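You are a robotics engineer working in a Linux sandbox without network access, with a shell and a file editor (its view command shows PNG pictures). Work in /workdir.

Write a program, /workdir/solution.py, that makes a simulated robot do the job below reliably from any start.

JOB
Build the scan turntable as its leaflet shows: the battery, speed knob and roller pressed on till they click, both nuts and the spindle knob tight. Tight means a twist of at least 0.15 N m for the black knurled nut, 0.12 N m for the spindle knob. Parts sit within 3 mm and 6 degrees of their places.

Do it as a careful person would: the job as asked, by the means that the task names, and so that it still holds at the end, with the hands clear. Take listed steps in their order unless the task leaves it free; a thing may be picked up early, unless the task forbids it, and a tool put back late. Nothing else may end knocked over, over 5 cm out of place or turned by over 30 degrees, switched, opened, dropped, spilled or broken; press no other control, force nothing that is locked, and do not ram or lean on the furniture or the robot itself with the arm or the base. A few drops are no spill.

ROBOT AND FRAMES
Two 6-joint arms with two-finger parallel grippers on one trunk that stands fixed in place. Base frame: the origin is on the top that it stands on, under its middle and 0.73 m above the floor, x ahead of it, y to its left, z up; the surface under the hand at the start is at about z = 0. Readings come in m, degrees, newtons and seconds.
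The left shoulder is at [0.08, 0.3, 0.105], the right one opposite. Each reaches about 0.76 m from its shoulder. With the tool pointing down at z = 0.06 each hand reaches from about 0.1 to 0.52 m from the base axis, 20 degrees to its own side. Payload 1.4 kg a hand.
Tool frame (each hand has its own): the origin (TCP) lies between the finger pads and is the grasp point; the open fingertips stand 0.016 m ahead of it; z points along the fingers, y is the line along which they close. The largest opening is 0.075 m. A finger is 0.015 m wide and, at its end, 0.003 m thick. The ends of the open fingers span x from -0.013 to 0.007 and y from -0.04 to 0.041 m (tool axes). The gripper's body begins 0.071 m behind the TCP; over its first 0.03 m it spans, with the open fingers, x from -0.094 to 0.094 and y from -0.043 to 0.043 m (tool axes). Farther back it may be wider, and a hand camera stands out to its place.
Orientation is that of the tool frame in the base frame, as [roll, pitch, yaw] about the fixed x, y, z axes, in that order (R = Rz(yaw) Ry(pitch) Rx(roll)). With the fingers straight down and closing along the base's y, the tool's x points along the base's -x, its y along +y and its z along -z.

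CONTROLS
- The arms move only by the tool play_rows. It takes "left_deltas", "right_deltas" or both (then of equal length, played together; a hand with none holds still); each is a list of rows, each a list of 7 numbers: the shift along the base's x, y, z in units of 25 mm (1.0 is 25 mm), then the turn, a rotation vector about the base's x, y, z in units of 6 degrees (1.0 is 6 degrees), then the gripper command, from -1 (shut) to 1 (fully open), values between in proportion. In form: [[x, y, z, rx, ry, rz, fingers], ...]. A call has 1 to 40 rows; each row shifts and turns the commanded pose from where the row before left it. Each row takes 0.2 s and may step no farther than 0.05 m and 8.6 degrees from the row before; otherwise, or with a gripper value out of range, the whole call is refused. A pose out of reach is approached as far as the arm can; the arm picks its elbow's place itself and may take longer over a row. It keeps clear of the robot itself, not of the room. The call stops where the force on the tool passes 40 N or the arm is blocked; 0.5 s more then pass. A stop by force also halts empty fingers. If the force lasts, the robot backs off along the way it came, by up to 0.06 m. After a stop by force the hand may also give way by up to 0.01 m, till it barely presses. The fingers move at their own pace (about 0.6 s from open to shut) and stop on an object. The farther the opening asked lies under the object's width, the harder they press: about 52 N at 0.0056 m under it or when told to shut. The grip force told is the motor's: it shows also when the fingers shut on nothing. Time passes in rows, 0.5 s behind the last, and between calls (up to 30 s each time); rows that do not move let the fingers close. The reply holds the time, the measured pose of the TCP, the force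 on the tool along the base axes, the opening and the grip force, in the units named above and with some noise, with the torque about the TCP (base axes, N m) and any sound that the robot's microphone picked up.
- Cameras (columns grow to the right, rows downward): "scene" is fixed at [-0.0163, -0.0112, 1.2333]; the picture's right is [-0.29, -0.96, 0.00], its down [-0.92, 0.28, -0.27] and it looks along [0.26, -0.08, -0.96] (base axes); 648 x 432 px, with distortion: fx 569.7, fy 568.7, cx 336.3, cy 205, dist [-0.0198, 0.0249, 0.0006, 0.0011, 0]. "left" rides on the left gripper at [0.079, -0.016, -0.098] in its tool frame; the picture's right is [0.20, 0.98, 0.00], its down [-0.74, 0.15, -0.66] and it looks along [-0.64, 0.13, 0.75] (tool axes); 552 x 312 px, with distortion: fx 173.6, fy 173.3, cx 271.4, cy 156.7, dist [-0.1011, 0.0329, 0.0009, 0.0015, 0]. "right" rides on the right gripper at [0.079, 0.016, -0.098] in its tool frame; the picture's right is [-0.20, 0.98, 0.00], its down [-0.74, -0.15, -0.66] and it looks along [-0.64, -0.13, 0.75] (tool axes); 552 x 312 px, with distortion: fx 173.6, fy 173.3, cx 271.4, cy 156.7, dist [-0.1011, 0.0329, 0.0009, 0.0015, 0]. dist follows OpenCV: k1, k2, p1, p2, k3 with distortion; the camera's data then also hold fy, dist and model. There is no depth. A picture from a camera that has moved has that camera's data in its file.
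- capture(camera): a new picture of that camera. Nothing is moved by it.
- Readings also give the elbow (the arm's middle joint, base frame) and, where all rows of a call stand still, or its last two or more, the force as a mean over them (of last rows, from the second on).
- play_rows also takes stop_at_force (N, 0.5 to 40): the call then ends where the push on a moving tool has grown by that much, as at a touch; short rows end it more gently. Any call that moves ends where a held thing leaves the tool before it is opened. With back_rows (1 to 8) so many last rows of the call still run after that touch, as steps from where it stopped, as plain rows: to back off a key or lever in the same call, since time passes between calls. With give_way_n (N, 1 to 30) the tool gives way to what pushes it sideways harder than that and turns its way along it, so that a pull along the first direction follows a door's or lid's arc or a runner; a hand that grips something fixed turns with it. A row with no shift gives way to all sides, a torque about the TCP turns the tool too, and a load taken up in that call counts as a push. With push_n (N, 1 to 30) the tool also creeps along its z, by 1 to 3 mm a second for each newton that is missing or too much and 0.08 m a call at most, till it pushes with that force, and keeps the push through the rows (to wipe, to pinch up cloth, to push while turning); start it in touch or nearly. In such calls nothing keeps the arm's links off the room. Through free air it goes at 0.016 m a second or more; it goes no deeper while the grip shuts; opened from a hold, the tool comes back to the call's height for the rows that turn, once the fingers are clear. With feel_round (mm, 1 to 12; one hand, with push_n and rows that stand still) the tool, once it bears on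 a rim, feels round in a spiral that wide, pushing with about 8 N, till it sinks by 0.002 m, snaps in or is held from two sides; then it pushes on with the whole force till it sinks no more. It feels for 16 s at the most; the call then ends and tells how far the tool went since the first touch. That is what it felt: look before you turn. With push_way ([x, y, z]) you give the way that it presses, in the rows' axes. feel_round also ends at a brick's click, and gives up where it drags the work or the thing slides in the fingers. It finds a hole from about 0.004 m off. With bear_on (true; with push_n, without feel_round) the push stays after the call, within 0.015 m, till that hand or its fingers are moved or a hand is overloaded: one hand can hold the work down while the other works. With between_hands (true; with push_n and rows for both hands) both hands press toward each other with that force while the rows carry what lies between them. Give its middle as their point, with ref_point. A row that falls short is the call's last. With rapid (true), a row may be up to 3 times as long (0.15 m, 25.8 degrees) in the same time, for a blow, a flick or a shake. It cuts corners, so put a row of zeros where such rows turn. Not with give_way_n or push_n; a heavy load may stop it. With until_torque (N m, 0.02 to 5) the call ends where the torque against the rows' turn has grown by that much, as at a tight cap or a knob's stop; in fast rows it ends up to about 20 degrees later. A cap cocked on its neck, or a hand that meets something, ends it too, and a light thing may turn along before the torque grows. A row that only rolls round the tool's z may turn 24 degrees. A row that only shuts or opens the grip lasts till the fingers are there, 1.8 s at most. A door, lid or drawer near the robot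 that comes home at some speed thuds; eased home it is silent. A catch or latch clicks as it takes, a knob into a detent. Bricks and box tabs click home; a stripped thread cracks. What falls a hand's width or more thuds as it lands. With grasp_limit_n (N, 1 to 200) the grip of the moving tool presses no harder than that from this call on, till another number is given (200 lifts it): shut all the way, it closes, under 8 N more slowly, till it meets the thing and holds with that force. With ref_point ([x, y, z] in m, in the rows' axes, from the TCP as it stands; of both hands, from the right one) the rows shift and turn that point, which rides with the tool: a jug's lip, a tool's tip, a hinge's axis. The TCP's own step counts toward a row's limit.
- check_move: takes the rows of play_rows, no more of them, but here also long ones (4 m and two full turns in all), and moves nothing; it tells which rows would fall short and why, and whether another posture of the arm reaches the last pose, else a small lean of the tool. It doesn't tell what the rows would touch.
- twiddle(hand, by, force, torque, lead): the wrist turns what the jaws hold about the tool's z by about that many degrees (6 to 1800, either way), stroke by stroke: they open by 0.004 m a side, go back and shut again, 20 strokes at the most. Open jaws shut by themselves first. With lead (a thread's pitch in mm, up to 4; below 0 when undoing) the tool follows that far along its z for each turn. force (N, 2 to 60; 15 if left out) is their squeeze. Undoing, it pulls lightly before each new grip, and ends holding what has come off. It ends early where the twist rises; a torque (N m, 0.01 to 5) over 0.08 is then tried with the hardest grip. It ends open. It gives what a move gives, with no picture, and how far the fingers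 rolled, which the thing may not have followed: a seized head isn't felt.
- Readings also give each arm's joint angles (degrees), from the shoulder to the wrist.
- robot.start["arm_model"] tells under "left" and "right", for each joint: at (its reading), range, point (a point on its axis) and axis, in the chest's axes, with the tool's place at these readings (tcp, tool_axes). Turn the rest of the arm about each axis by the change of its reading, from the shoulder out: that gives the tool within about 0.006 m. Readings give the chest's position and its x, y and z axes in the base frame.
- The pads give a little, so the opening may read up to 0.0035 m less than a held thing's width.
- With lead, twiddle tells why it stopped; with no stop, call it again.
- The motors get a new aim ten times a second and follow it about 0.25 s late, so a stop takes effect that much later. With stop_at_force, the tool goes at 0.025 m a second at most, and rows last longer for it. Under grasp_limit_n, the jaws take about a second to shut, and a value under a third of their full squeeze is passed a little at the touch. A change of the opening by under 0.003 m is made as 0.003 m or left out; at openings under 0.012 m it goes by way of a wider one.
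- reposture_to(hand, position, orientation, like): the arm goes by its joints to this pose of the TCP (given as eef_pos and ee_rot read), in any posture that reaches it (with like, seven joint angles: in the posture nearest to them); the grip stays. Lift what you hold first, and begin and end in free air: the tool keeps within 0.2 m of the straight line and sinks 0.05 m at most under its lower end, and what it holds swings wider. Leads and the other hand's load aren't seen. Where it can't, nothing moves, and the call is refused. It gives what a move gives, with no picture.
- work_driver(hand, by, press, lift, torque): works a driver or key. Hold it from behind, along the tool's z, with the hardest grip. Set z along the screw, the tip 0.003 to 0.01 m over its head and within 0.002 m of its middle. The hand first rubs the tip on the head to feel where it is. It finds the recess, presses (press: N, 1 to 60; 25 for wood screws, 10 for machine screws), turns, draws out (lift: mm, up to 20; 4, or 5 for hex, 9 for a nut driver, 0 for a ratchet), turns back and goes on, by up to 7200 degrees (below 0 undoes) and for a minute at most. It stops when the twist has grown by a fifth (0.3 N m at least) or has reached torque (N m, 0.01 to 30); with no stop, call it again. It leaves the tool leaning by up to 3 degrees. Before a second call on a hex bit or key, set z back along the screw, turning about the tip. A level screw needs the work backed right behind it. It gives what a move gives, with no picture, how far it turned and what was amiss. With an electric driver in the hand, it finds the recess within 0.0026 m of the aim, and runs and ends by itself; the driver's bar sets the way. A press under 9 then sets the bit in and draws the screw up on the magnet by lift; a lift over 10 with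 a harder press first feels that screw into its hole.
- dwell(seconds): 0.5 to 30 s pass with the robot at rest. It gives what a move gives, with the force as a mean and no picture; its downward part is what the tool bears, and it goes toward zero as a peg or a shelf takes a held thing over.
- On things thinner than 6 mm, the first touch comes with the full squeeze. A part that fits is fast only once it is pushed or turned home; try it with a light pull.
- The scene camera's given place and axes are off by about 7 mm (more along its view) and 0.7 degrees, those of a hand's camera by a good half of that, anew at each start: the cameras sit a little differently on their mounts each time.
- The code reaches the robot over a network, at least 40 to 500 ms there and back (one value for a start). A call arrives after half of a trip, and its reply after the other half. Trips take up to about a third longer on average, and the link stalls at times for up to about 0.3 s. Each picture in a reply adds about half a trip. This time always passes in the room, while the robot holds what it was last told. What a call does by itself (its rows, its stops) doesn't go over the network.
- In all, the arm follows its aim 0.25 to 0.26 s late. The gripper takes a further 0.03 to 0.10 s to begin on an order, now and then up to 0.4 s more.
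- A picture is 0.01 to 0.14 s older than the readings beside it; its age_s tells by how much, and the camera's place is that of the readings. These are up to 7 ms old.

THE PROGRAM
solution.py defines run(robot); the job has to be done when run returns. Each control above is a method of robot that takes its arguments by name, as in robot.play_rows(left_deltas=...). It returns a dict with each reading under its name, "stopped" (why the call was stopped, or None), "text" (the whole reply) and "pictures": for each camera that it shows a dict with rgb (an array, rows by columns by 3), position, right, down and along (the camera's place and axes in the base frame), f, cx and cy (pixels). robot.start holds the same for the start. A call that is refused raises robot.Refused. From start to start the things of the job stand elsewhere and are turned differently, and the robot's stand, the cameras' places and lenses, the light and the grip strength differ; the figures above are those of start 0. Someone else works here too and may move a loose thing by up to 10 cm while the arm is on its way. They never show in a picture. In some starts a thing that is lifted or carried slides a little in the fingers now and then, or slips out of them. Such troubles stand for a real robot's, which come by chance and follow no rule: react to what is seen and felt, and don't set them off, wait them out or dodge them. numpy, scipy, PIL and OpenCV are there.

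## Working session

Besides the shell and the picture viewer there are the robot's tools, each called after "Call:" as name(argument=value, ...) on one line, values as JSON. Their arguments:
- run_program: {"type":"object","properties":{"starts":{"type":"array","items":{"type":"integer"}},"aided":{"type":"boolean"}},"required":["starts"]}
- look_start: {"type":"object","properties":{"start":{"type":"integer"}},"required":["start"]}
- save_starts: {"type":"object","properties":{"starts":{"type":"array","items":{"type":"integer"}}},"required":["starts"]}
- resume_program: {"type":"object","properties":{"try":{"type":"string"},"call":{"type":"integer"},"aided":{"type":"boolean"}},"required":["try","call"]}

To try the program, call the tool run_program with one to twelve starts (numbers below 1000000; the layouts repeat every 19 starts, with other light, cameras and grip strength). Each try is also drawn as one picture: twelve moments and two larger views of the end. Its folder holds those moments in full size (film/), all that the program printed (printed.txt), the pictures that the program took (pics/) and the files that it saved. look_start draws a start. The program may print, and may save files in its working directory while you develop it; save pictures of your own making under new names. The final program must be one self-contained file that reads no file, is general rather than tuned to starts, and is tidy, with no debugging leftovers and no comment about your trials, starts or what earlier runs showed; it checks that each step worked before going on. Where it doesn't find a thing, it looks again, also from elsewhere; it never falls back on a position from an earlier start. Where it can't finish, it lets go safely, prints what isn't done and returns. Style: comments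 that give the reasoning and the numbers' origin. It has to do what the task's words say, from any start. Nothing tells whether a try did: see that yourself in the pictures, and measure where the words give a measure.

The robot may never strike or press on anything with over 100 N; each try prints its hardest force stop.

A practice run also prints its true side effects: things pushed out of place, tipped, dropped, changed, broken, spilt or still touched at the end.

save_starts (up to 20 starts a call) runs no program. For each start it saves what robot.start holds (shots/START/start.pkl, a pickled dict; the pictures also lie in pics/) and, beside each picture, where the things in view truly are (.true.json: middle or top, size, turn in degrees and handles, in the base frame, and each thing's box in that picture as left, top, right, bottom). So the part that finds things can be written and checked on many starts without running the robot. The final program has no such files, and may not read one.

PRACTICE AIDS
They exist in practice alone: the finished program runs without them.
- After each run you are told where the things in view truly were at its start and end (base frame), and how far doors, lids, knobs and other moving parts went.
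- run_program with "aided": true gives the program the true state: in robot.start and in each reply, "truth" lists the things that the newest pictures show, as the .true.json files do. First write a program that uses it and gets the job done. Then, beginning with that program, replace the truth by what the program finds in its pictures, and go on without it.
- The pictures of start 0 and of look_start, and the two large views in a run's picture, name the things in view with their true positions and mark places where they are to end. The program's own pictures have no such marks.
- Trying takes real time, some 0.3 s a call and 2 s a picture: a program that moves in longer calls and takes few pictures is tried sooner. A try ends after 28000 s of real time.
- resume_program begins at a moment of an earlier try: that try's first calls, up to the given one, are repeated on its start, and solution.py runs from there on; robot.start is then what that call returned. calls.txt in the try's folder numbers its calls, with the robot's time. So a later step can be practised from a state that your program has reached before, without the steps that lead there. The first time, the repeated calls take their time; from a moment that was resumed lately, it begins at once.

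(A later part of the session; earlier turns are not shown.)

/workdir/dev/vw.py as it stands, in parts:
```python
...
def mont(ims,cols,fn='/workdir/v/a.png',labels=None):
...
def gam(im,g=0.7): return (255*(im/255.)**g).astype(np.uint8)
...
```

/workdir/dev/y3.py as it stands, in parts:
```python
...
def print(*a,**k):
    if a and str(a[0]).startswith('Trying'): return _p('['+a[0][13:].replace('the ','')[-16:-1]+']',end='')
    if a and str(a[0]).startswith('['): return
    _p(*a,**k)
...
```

```bash
cd /workdir; wc -l runs/055_start43[789]/calls.txt; head -20 runs/055_start439/calls.txt | cut -c1-200; grep -n "left the\|stopped\|blocked" runs/055_start439/calls.txt | head -20 | cut -c1-250; ls runs/055_start439/pics/*.png | wc -l; cat dev/lib.py
```

```text
   544 runs/055_start437/calls.txt
  2464 runs/055_start438/calls.txt
  3784 runs/055_start439/calls.txt
  6792 total
1 5.2 s play_rows
2 10.4 s play_rows
3 10.6 s capture
4 23.3 s check_move
5 29.8 s play_rows
6 29.9 s capture
7 30.5 s check_move
8 36.0 s play_rows
9 36.1 s capture
10 36.6 s check_move
11 42.1 s play_rows
12 42.2 s capture
13 42.7 s check_move
14 45.2 s play_rows
15 45.3 s capture
16 45.9 s check_move
17 52.0 s play_rows
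18 52.1 s capture
19 52.6 s check_move
20 54.1 s play_rows
287
import os; os.environ['OMP_NUM_THREADS']='1'; os.environ['OPENBLAS_NUM_THREADS']='1'
import glob as _g, pickle, json, time, sys
for _f in sorted(_g.glob('/workdir/dev/src/*.py')): exec(compile(open(_f).read(),_f,'exec'))
from vw import load,mont,gam,zoom
np.set_printoptions(precision=2,suppress=True,linewidth=200)
def overlay(v,items,sc=3,pad=10,others=(),flip=True):
    im=cv2.resize(gam(v.rgb.astype(np.uint8)),None,fx=sc,fy=sc,interpolation=cv2.INTER_CUBIC); U=[]
    for (sh,pl),col in zip(items,itertools.cycle([(255,0,0),(0,255,255),(255,255,0)])):
        uv=v.edge_marks(sh,pl,others)[1]; U.append(uv)
        for u in uv: cv2.circle(im,tuple(((u+.5)*sc-.5).round().astype(int)),1,col,-1)
    uv=np.vstack(U)
    if len(uv) and pad is not None:
        lo=np.maximum((uv.min(0)-pad)*sc,0).astype(int); hi=((uv.max(0)+pad)*sc).astype(int); im=im[lo[1]:hi[1],lo[0]:hi[0]]
    return im[::-1,::-1] if flip else im
def rec(run):
    d=sorted(_g.glob(f'/workdir/runs/{run}*/rec.pkl'))[0]; R=pickle.load(open(d,'rb')); R['dir']=os.path.dirname(d); return R
def pic_of(R,call):
    """picture of the given call (1-based)"""
    name,kw,r,_=R['log'][call-1]; cam=kw['camera']; p=dict(r['pictures'][cam])
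    files=sorted((f for f in _g.glob(R['dir']+'/pics/*_%s.png'%cam) if not os.path.basename(f).startswith('000')),key=lambda f:int(os.path.basename(f).split('_')[0]))
    later=sum(l[0]=='capture' and l[1]['camera']==cam for l in R['log'][call:])
    p['rgb']=cv2.imread(files[-1-later])[:,:,::-1]; return p
def note(*a,**k): NOTES.append((a,k))
NOTES=[]
```

```bash
cd /workdir; ls runs/055_start439/pics/*scene.png | xargs -n1 basename | tr '\n' ' '; echo; ls runs/055_start438/pics/*scene.png | xargs -n1 basename | tr '\n' ' '; echo; ls runs/055_start437/pics/*scene.png | xargs -n1 basename | tr '\n' ' '; cat dev/vw.py; cat runs/055_start439/printed.txt; cat runs/055_start439/pics/005_scene.json | head -c 600
```

```text
000_scene.png 005_scene.png 069_scene.png 070_scene.png 103_scene.png 1194_scene.png 137_scene.png 1503_scene.png 165_scene.png 1807_scene.png 195_scene.png 2096_scene.png 217_scene.png 2406_scene.png 243_scene.png 2731_scene.png 2752_scene.png 276_scene.png 3003_scene.png 300_scene.png 326_scene.png 3304_scene.png 3577_scene.png 357_scene.png 383_scene.png 399_scene.png 553_scene.png 875_scene.png 
000_scene.png 005_scene.png 078_scene.png 079_scene.png 107_scene.png 1307_scene.png 149_scene.png 1630_scene.png 175_scene.png 1902_scene.png 1910_scene.png 201_scene.png 2231_scene.png 229_scene.png 2544_scene.png 256_scene.png 286_scene.png 310_scene.png 334_scene.png 363_scene.png 390_scene.png 534_scene.png 622_scene.png 644_scene.png 954_scene.png 962_scene.png 
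000_scene.png 005_scene.png 070_scene.png 071_scene.png 104_scene.png 153_scene.png 195_scene.png 227_scene.png 259_scene.png 292_scene.png 324_scene.png 357_scene.png 382_scene.png 390_scene.png 402_scene.png 536_scene.png import pickle,cv2,numpy as np,glob,json,sys
def load(run):
    return pickle.load(open(glob.glob(f'/workdir/runs/{run}*/log.pkl')[0],'rb'))
def mont(ims,cols,fn='/workdir/v/a.png',labels=None):
    h=max(i.shape[0] for i in ims); w=max(i.shape[1] for i in ims)
    rows=(len(ims)+cols-1)//cols
    W=np.zeros((rows*h,cols*w,3),np.uint8)
    for i,im in enumerate(ims):
        im=np.ascontiguousarray(im).copy()
        cv2.putText(im,str(labels[i] if labels is not None else i),(3,14),0,0.5,(255,255,0),1,cv2.LINE_AA)
        W[i//cols*h:i//cols*h+im.shape[0],i%cols*w:i%cols*w+im.shape[1]]=im
    cv2.imwrite(fn,W[:,:,::-1])
def gam(im,g=0.7): return (255*(im/255.)**g).astype(np.uint8)
def proj(c,P):
    d=np.asarray(P,float)-c['position']; z=d@c['along']; x=d@c['right']/z; y=d@c['down']/z
    r2=x*x+y*y; k=c['dist']; g=1+k[0]*r2+k[1]*r2*r2
    return np.stack([(x*g+2*k[2]*x*y+k[3]*(r2+2*x*x))*c['f']+c['cx'],(y*g+k[2]*(r2+2*y*y)+2*k[3]*x*y)*c['fy']+c['cy']],-1)
def virt(c,T,half,n=270):
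    z=np.array(T)-c['position']; D=np.linalg.norm(z); z=z/D
    x=np.cross(z,[0,0,1.]); x/=np.linalg.norm(x); y=np.cross(z,x)
    g=(np.arange(n)-(n-1)/2)/n*2*half
    P=np.array(T)+g[None,:,None]*x+g[:,None,None]*y
    uv=proj(c,P).astype('f4')
    return cv2.remap(c['rgb'],uv[...,0],uv[...,1],cv2.INTER_CUBIC)
def zoom(im,x0,y0,x1,y1,sc=4,g=0.5,step=20):
    o=cv2.resize(gam(im,g)[y0:y1,x0:x1],None,fx=sc,fy=sc,interpolation=cv2.INTER_CUBIC)
    for x in range(-(-x0//step)*step,x1,step):
        for y in range(-(-y0//step)*step,y1,step):
            cv2.circle(o,(int((x-x0+.5)*sc),int((y-y0+.5)*sc)),1,(255,0,0),-1)
        cv2.putText(o,str(x),(int((x-x0)*sc)-12,o.shape[0]-4),0,0.4,(255,255,0),1)
    for y in range(-(-y0//step)*step,y1,step): cv2.putText(o,str(y),(0,int((y-y0)*sc)+6),0,0.4,(255,255,0),1)
    return o
Trying anew: stopped in row 6 (right hand): the held thing left the tool; the commanded pose is now the measured one.
Trying anew: the nut is not on its thread.
Trying anew: the nut is not on its thread.
Trying anew: the nut is not on its thread.
Trying anew: the nut is not on its thread.
Trying anew: the nut is not on its thread.
Trying anew: the nut is not on its thread.
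Trying anew: the nut is not on its thread.
Trying anew: the nut is not on its thread.
Trying anew: the nut is not on its thread.
Trying anew: the nut is not on its thread.
Trying anew: the nut is not on its thread.
Giving up: there were too many setbacks.  Not fitted: nut, platter, spindle knob, marker peg, marker peg, marker peg.
{"position": [0.0174, 0.2018, 1.0633], "right": [-0.5903, -0.8072, 0.0], "down": [-0.758, 0.5544, -0.3435], "along": [0.2773, -0.2028, -0.9391], "f": 491.2, "cx": 336.3, "cy": 205.0, "fy": 490.4, "dist": [-0.0198, 0.0249, 0.0006, 0.0011, 0], "model": "radial", "age_s": 0.079}
```

```bash
cd /workdir/dev; cat > m1.py <<'E'
import sys,glob,os,cv2,numpy as np
from vw import mont,gam
run,a,b=sys.argv[1],int(sys.argv[2]),int(sys.argv[3]); cols=int(sys.argv[4]) if len(sys.argv)>4 else 3
d=glob.glob(f'/workdir/runs/{run}*')[0]
fs=sorted(glob.glob(d+'/pics/*.png'),key=lambda f:int(os.path.basename(f).split('_')[0]))
fs=[f for f in fs if a<=int(os.path.basename(f).split('_')[0])<=b]
ims=[]
for f in fs:
    im=gam(cv2.imread(f)[:,:,::-1])
    if 'scene' in f: im=cv2.resize(im,(468,312))
    else: im=im[::-1,::-1]
    ims.append(im)
mont(ims,cols,'/tmp/m.png',[os.path.basename(f)[:-4] for f in fs]); print(len(fs))
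E
python m1.py 055_start439 500 600; grep -n "" ../runs/055_start439/calls.txt | sed -n 525,590p | cut -d: -f2 | tr '\n' ';'
```

```text
9
525 1173.7 s play_rows;526 1173.8 s capture;527 1176.1 s play_rows;528 1179.7 s play_rows;529 1180.9 s play_rows;530 1188.2 s play_rows;531 1189.8 s play_rows;532 1191.4 s play_rows;533 1192.5 s play_rows;534 1194.5 s play_rows;535 1201.0 s play_rows;536 1202.3 s play_rows;537 1209.5 s play_rows;538 1211.2 s play_rows;539 1212.2 s play_rows;540 1214.2 s play_rows;541 1220.7 s play_rows;542 1221.9 s play_rows;543 1229.1 s play_rows;544 1231.0 s play_rows;545 1232.0 s play_rows;546 1233.8 s play_rows;547 1240.3 s play_rows;548 1241.5 s play_rows;549 1248.8 s play_rows;550 1250.7 s play_rows;551 1252.5 s play_rows;552 1254.3 s play_rows;553 1255.4 s play_rows;554 1257.2 s play_rows;555 1263.7 s play_rows;556 1264.9 s play_rows;557 1272.5 s play_rows;558 1272.7 s capture;559 1274.7 s play_rows;560 1276.5 s play_rows;561 1278.3 s play_rows;562 1279.4 s play_rows;563 1281.2 s play_rows;564 1287.6 s play_rows;565 1289.0 s play_rows;566 1296.2 s play_rows;567 1298.0 s play_rows;568 1299.9 s play_rows;569 1300.9 s play_rows;570 1302.7 s play_rows;571 1309.2 s play_rows;572 1310.4 s play_rows;573 1317.8 s play_rows;574 1319.7 s play_rows;575 1321.5 s play_rows;576 1323.5 s play_rows;577 1325.3 s play_rows;578 1326.3 s play_rows;579 1328.2 s play_rows;580 1334.6 s play_rows;581 1335.8 s play_rows;582 1343.1 s play_rows;583 1344.9 s play_rows;584 1346.7 s play_rows;585 1348.6 s play_rows;586 1350.4 s play_rows;587 1351.4 s play_rows;588 1353.3 s play_rows;589 1359.7 s play_rows;590 1360.9 s play_rows;
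```

View /tmp/m.png

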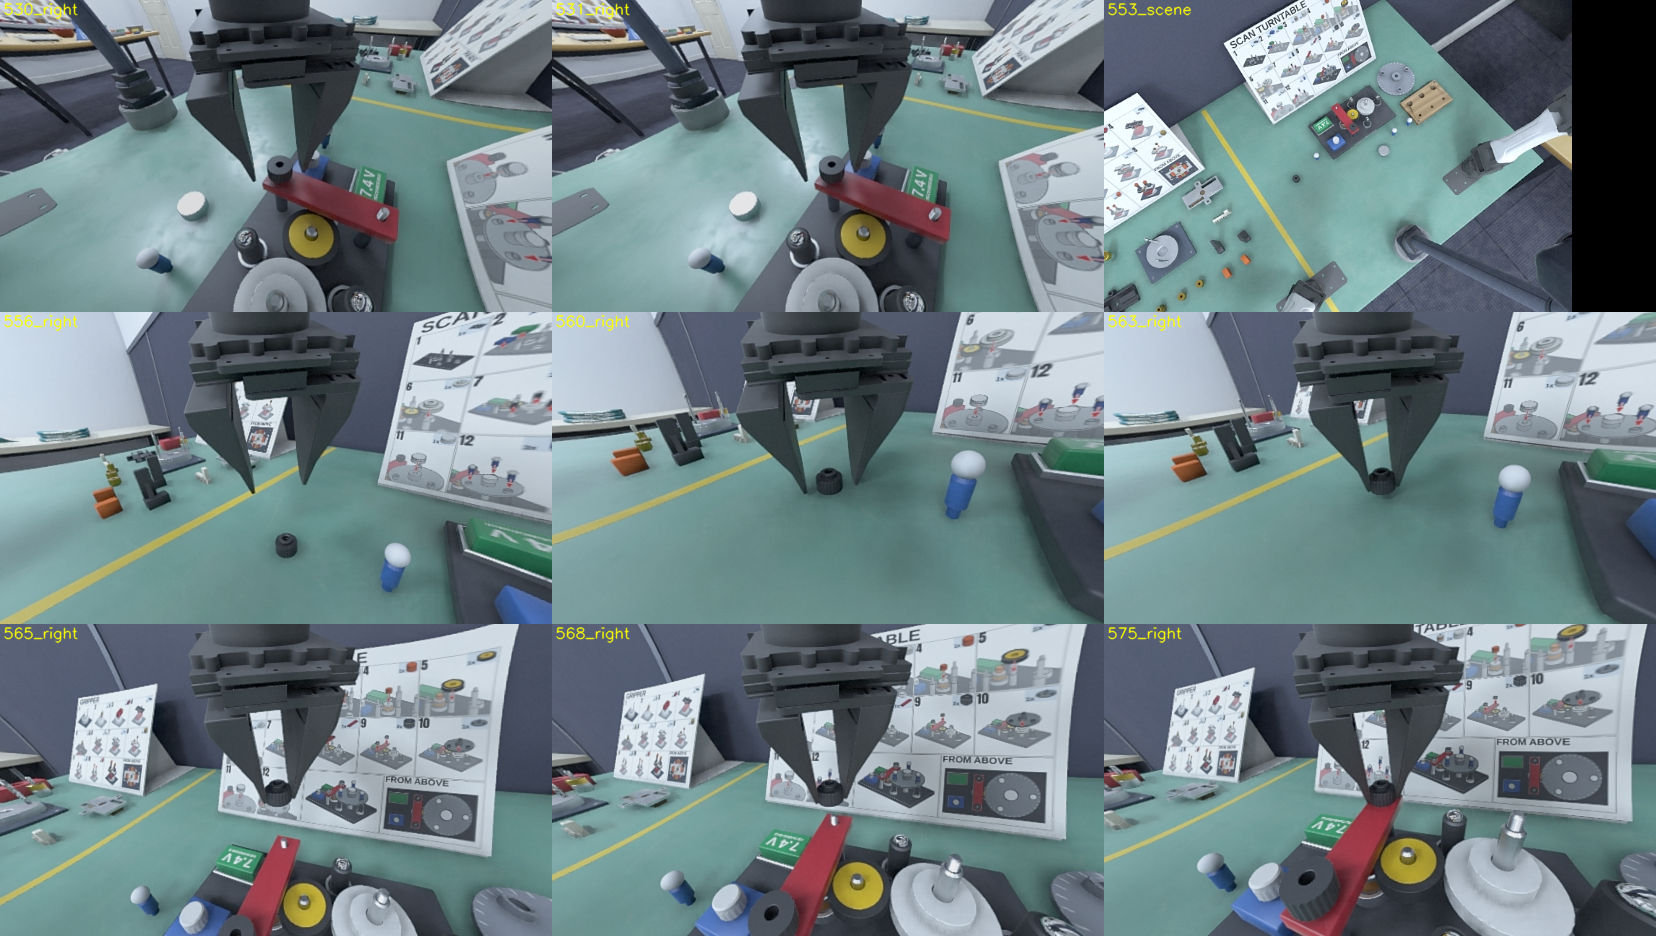

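```bash
cd /workdir/dev; python - <<'E'
import cv2,numpy as np
from vw import mont,gam
d='/workdir/runs/055_start439/pics/'
ims=[]
for f,(x,y) in (('556_right',(286,233)),('560_right',(277,168)),('563_right',(277,168))):
    im=gam(cv2.imread(d+f+'.png')[:,:,::-1],0.5)[::-1,::-1]
    ims.append(cv2.resize(im[y-30:y+30,x-30:x+30],None,fx=6,fy=6,interpolation=cv2.INTER_CUBIC))
mont(ims,3,'/tmp/z.png')
E
python m1.py 055_start438 520 670 4
```

```text
31
```

View /tmp/z.png

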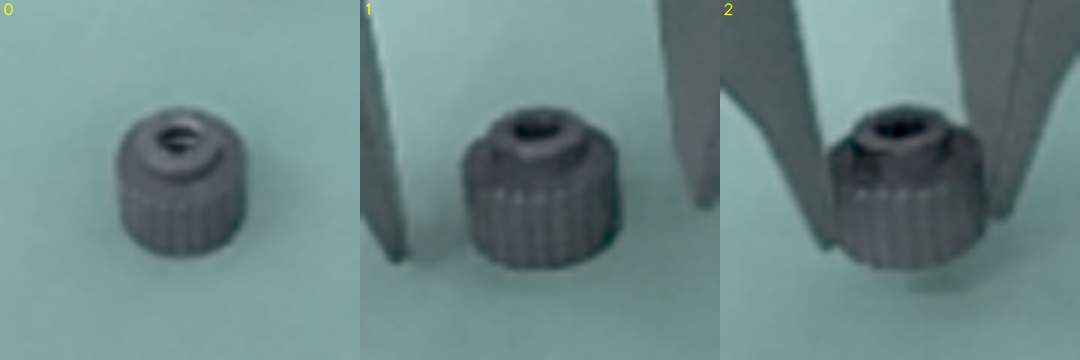

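View /tmp/m.png

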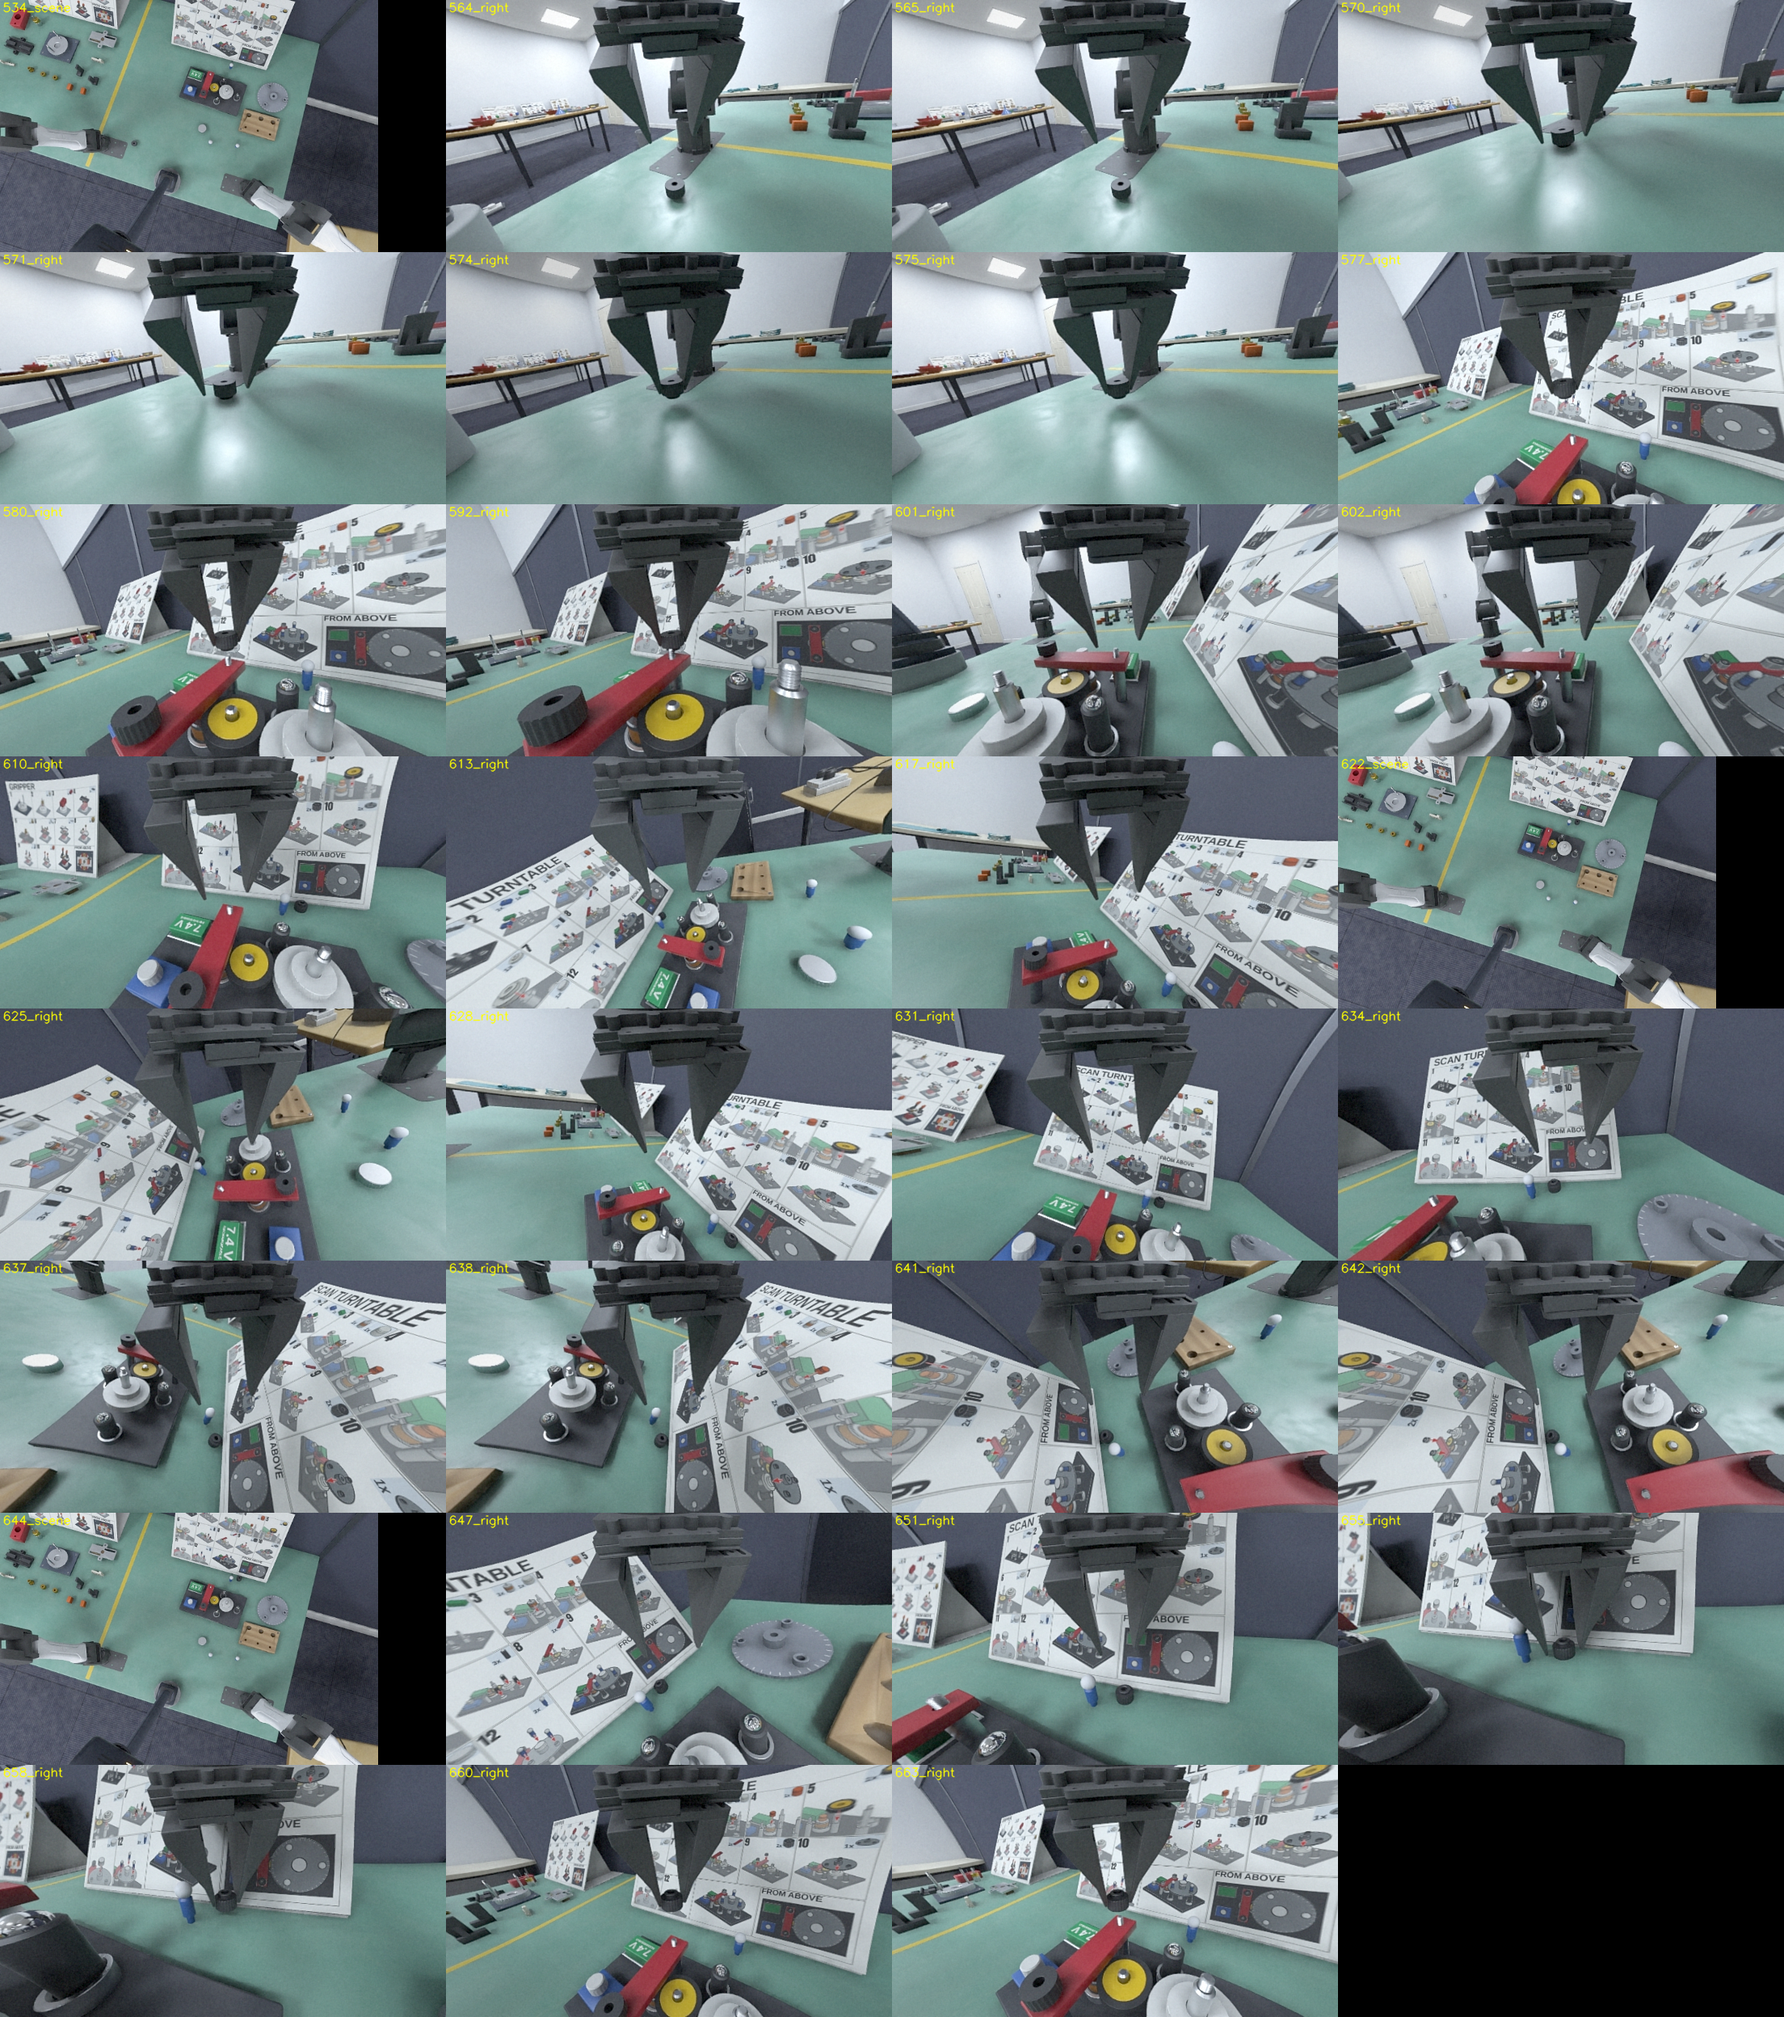

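```bash
cd /workdir/dev; python - <<'E'
import cv2,numpy as np
from vw import mont,gam
d='/workdir/runs/055_start438/pics/'
ims=[];L=[]
for f,(x,y) in (('565_right',(283,233)),('570_right',(277,168)),('571_right',(277,168)),('574_right',(277,168)),('575_right',(277,168)),('577_right',(277,168)),('580_right',(277,175)),('592_right',(277,175))):
    im=gam(cv2.imread(d+f+'.png')[:,:,::-1],0.5)[::-1,::-1]
    ims.append(cv2.resize(im[y-35:y+35,x-35:x+35],None,fx=5,fy=5,interpolation=cv2.INTER_CUBIC));L.append(f)
mont(ims,4,'/tmp/z.png',L)
E
sed -n 535,625p ../runs/055_start438/calls.txt | tr '\n' ';' | sed 's/play_rows/p/g'; cat src/d_view.py
```

```text
535 1242.9 s p;536 1246.0 s p;537 1249.3 s p;538 1252.3 s p;539 1255.4 s p;540 1255.8 s capture;541 1258.5 s p;542 1262.6 s p;543 1264.1 s p;544 1272.0 s p;545 1273.9 s p;546 1275.1 s p;547 1276.2 s p;548 1278.3 s p;549 1278.7 s capture;550 1279.2 s capture;551 1281.4 s p;552 1282.9 s p;553 1283.9 s p;554 1285.2 s p;555 1287.0 s p;556 1294.1 s p;557 1301.1 s p;558 1301.4 s capture;559 1302.1 s check_move;560 1305.6 s p;561 1305.9 s capture;562 1306.7 s check_move;563 1311.2 s p;564 1311.5 s capture;565 1312.8 s p;566 1314.1 s p;567 1316.1 s p;568 1322.4 s p;569 1322.8 s capture;570 1325.0 s check_move;571 1331.1 s p;572 1331.4 s capture;573 1332.0 s check_move;574 1336.9 s p;575 1337.2 s capture;576 1337.8 s check_move;577 1340.5 s p;578 1340.8 s capture;579 1348.3 s check_move;580 1350.4 s p;581 1350.7 s capture;582 1351.3 s check_move;583 1354.9 s p;584 1355.3 s capture;585 1355.7 s capture;586 1356.3 s check_move;587 1362.4 s p;588 1362.7 s capture;589 1363.2 s capture;590 1377.3 s p;591 1378.9 s capture;592 1380.9 s check_move;593 1386.7 s p;594 1387.0 s capture;595 1393.9 s p;596 1395.4 s check_move;597 1402.1 s p;598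 1402.5 s capture;599 1406.9 s p;600 1409.2 s p;601 1411.6 s p;602 1411.9 s capture;603 1413.3 s p;604 1415.0 s p;605 1415.3 s capture;606 1418.2 s p;607 1418.5 s capture;608 1420.5 s p;609 1422.5 s p;610 1422.8 s capture;611 1424.8 s p;612 1427.3 s p;613 1430.3 s p;614 1433.4 s p;615 1436.3 s p;616 1439.2 s p;617 1442.1 s p;618 1442.5 s capture;619 1445.2 s p;620 1449.1 s p;621 1450.5 s p;622 1457.9 s p;623 1460.0 s p;624 1461.2 s p;625 1463.5 s p;

# ---------------------------------------------------------------------------
# Pictures, and fitting a shape's edges to one.
# ---------------------------------------------------------------------------

def sample(image, pixels):
    """Interpolated values of an image at an array of (column, row)."""
    grid = pixels.reshape(-1, pixels.shape[-2], 2).astype(np.float32)
    out = cv2.remap(image, grid, None, cv2.INTER_CUBIC, borderMode=cv2.BORDER_REPLICATE)
    return out.reshape(pixels.shape[:-1] + image.shape[2:])


class View:
    """A picture with its camera.  `pose` is the best guess of where the camera truly was, and
    `blind` marks the pixels in which the robot is in the way."""

    def __init__(self, picture):
        self.rgb = np.asarray(picture['rgb'], np.float32)
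        left, _, right = np.linalg.svd(np.array([picture[k] for k in ('right', 'down', 'along')], float).T)
        self.told = self.pose = pose(picture['position'], left @ right)
        self.focus = np.array([picture['f'], picture.get('fy', picture['f'])])
        self.centre = np.array([picture['cx'], picture['cy']])
        self.dist = np.array(picture.get('dist', np.zeros(5)), float)
        self.size = np.array(self.rgb.shape[1::-1])
        self.blind = np.zeros(self.rgb.shape[:2], np.uint8)
        self.arm = self.joints = None  # Of a hand's camera.

    @property
    def eye(self):
        return self.pose[:3, 3]

    def to_pixels(self, local):
        """Pixels of points in the camera's frame (OpenCV's lens model)."""
        x, y = (local[..., i] / np.maximum(local[..., 2], MM) for i in (0, 1))
        k1, k2, p1, p2, k3 = self.dist
        r2 = np.minimum(x * x + y * y, 4)  # Beyond the picture's corners the polynomial means nothing.
        gain = 1 + r2 * (k1 + r2 * (k2 + r2 * k3))
        bent = [x * gain + 2 * p1 * x * y + p2 * (r2 + 2 * x * x), y * gain + p1 * (r2 + 2 * y * y) + 2 * p2 * x * y]
        return np.stack(bent, -1) * self.focus + self.centre

    def project(self, points):
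        return self.to_pixels((points - self.eye) @ self.pose[:3, :3])

    def on_plane(self, pixels, z=0.0):
        """Where the pixels' sight lines meet a level plane (far away, if they don't)."""
        pixels = np.asarray(pixels, float)
        matrix = np.array([[self.focus[0], 0, self.centre[0]], [0, self.focus[1], self.centre[1]], [0, 0, 1]])
        flat = cv2.undistortPointsIter(pixels.reshape(-1, 1, 2), matrix, self.dist, None, None, (3, 20, 1e-6))
        rays = np.c_[flat[:, 0], np.ones(len(flat))] @ self.pose[:3, :3].T
        points = self.eye + rays * ((z - self.eye[2]) / np.minimum(rays[:, 2:], -1e-3))
        return points.reshape(pixels.shape[:-1] + (3,))

    def shows(self, pixels, border=3):
        inside = ((pixels >= border) & (pixels < self.size - 1 - border)).all(-1)
        whole = np.clip(pixels + 0.5, 0, self.size - 1).astype(int)
        return inside & (self.blind[whole[..., 1], whole[..., 0]] == 0)

    def blank(self, points, margin):
        """Marks the convex hull of these points, widened by `margin` pixels, as blind."""
        local = (points - self.eye) @ self.pose[:3, :3]
        pixels = self.to_pixels(local[local[:, 2] > 10 * MM])
        if len(pixels) > 2:
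            hull = cv2.convexHull(np.clip(pixels, -5000, 5000).round().astype(np.int32))
            cv2.fillConvexPoly(self.blind, hull, 1)
            cv2.polylines(self.blind, [hull], True, 1, 2 * margin)

    def edge_marks(self, shape, place, others=()):
        """The shape's edge points that show here: world points, their pixels, the edges' normals
        in the picture (pointing outward where the edge has a sign), and the signs."""
        rows = Thing(shape, place).edges(self.eye)
        points, ways = rows[:, :3], rows[:, 3:6]
        pixels = self.project(points)
        seen = self.shows(pixels)
        for other in others:
            seen[seen] = ~other.hides(points[seen], self.eye)
        points, pixels, ways = points[seen], pixels[seen], ways[seen]
        along = unit(self.project(points + 0.1 * MM * ways) - pixels)
        return points, pixels, along[:, ::-1] * [-1, 1], rows[seen, 6]

    def edge_profiles(self, pixels, normals, signs, reach):
        """Strength of the colour step across each mark, at offsets of up to `reach` pixels, and
        the local brightness, against which a step is weighed."""
        offsets = np.arange(-reach - 1, reach + 1.1, 0.5)
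        line = pixels[:, None] + offsets[:, None] * normals[:, None]
        along = (normals[:, ::-1] * [-1, 1])[:, None]
        colours = sum(sample(self.rgb, line + k * along) for k in (-1, 0, 1)) / 3
        step = (colours[:, 4:] - colours[:, :-4]) / 2
        strength = np.where(signs[:, None] == 0, np.sqrt((step * step).mean(2)),
                            np.maximum(signs[:, None] * step.mean(2), 0))
        return offsets[2:-2], strength, colours[:, 2:-2].mean(2) + 40

    def nearest_edges(self, pixels, normals, signs, reach):
        """For each mark the offset of the likeliest edge, and a weight from 0 to 1 for its clarity."""
        offsets, strength, level = self.edge_profiles(pixels, normals, signs, reach)
        before, here, after = strength[:, :-2], strength[:, 1:-1], strength[:, 2:]
        contrast = np.where((here >= before) & (here > after), here / level[:, 1:-1], 0)
        best = np.argmax(np.sqrt(contrast) * np.exp(-(offsets[1:-1] / reach) ** 2), 1)
        before, here, after, contrast = (a[np.arange(len(best)), best] for a in (before, here, after, contrast))
        vertex = 0.5 * (before - after) / np.minimum(before - 2 * here + after, -1e-6)
        # The grain of the pictures alone gives contrasts of about 0.015.
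        return offsets[best + 1] + 0.5 * np.clip(vertex, -1, 1), np.clip((contrast - 0.015) / 0.05, 0, 1)

    def pixel_rates(self, points, normals):
        """Pixels that each mark moves along its normal for a metre of shift in x, y and z."""
        moved = self.project(points + 0.01 * MM * np.eye(3)[:, None]) - self.project(points)
        return (moved * normals).sum(2).T / (0.01 * MM)


class Fit:
    """Pose of a shape as one view shows it.  `doubt` is the covariance of the guess (of a step
    about the shape's origin).  Gives `pose`, `info` (inverse covariance from the picture alone),
    `count` (edge points in view) and `match` (the share of them that lie on an edge)."""

    def __init__(self, view, shape, guess, doubt, others=(), reaches=(4, 3, 2, 2), start=None):
        self.pose, self.doubt = guess if start is None else start, doubt
        self.info, self.count, self.match = np.zeros((6, 6)), 0, 0.0
        prior = np.linalg.inv(doubt)
        for reach in reaches:
            points, pixels, normals, signs = view.edge_marks(shape, self.pose, others)
            self.count = len(points)
            if self.count < 10:
                self.match = 0.0
                return
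            offsets, clarity = view.nearest_edges(pixels, normals, signs, reach)
            rates = view.pixel_rates(points, normals)
            rates = np.c_[rates, np.cross(points - self.pose[:3, 3], rates)]
            # Neighbouring marks share their errors: all together count like 60 of 0.35 pixels each.
            worth = clarity * np.where(signs == 0, 0.6, 1) / (0.35 ** 2 * max(2, self.count / 60))
            away, step = gap(self.pose, guess), np.zeros(6)
            for scale in reach * np.array([1, 0.5, 0.33, 0.25, 0.25]):
                weights = worth / (1 + ((offsets - rates @ step) / scale) ** 2)
                self.info = rates.T @ (weights[:, None] * rates)
                step = np.linalg.solve(self.info + prior, rates.T @ (weights * offsets) - prior @ away)
            self.pose = nudged(self.pose, step)
            self.match = np.mean(np.minimum(2 * clarity, 1) * (np.abs(offsets - rates @ step) < 0.9))
        self.doubt = np.linalg.inv(self.info + prior)


def edge_scores(view, shape, guess, places, others=(), blur=1.0):
    """How well the shape's edges lie on the picture's, for each of a stack of poses near a guess."""
    points, _, normals, signs = view.edge_marks(shape, guess, others)
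    if len(points) < 10:
        return np.zeros(len(places))
    soft = np.log(cv2.GaussianBlur(view.rgb, (0, 0), blur) + 40)
    slopes = [cv2.Sobel(soft, -1, 1 - k, k) * (view.blind == 0)[..., None].astype(np.float32) / 8 for k in (0, 1)]
    keep = slice(None, None, 1 + len(points) // 400)
    points, normals, signs = carry(inverse(guess), points[keep]), normals[keep].astype(np.float32), signs[keep]
    scores = []
    for batch in np.array_split(places, 1 + len(places) // 500):
        pixels = view.project(carry(batch, points)).astype(np.float32)
        step = sum(cv2.remap(slopes[k], pixels, None, cv2.INTER_LINEAR) * normals[:, k, None] for k in (0, 1))
        value = np.where(signs == 0, 0.6 * np.sqrt((step * step).mean(2)), signs * step.mean(2))
        scores.append(np.clip(value * (1 + blur) / 0.12, -0.5, 1).mean(1))
    return np.concatenate(scores)


def search_fit(view, shape, guess, doubt, others=()):
    """A Fit from a guess that may be many pixels off: poses are drawn at random from the doubt,
    and then again more narrowly around the best of them."""
    draw = lambda count: RANDOM.multivariate_normal(np.zeros(6), doubt, count)
    rough = view.project(nudged(guess, draw(50))[:, :3, 3]).std(0).max()
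    steps, width = 1.2 * draw(int(np.clip(12 * rough ** 2, 300, 5000))), min(0.5, 3 / rough)
    for blur, kept in (1.8, 24), (1.4, 12), (1.0, 3):
        steps = steps[np.argsort(-edge_scores(view, shape, guess, nudged(guess, steps), others, blur))[:kept]]
        if kept > 3:
            steps, width = np.vstack([steps, steps.repeat(40, 0) + width * draw(40 * kept)]), width * 0.6
    return max((Fit(view, shape, guess, doubt, others, start=nudged(guess, step)) for step in steps),
               key=lambda fit: fit.match)
```

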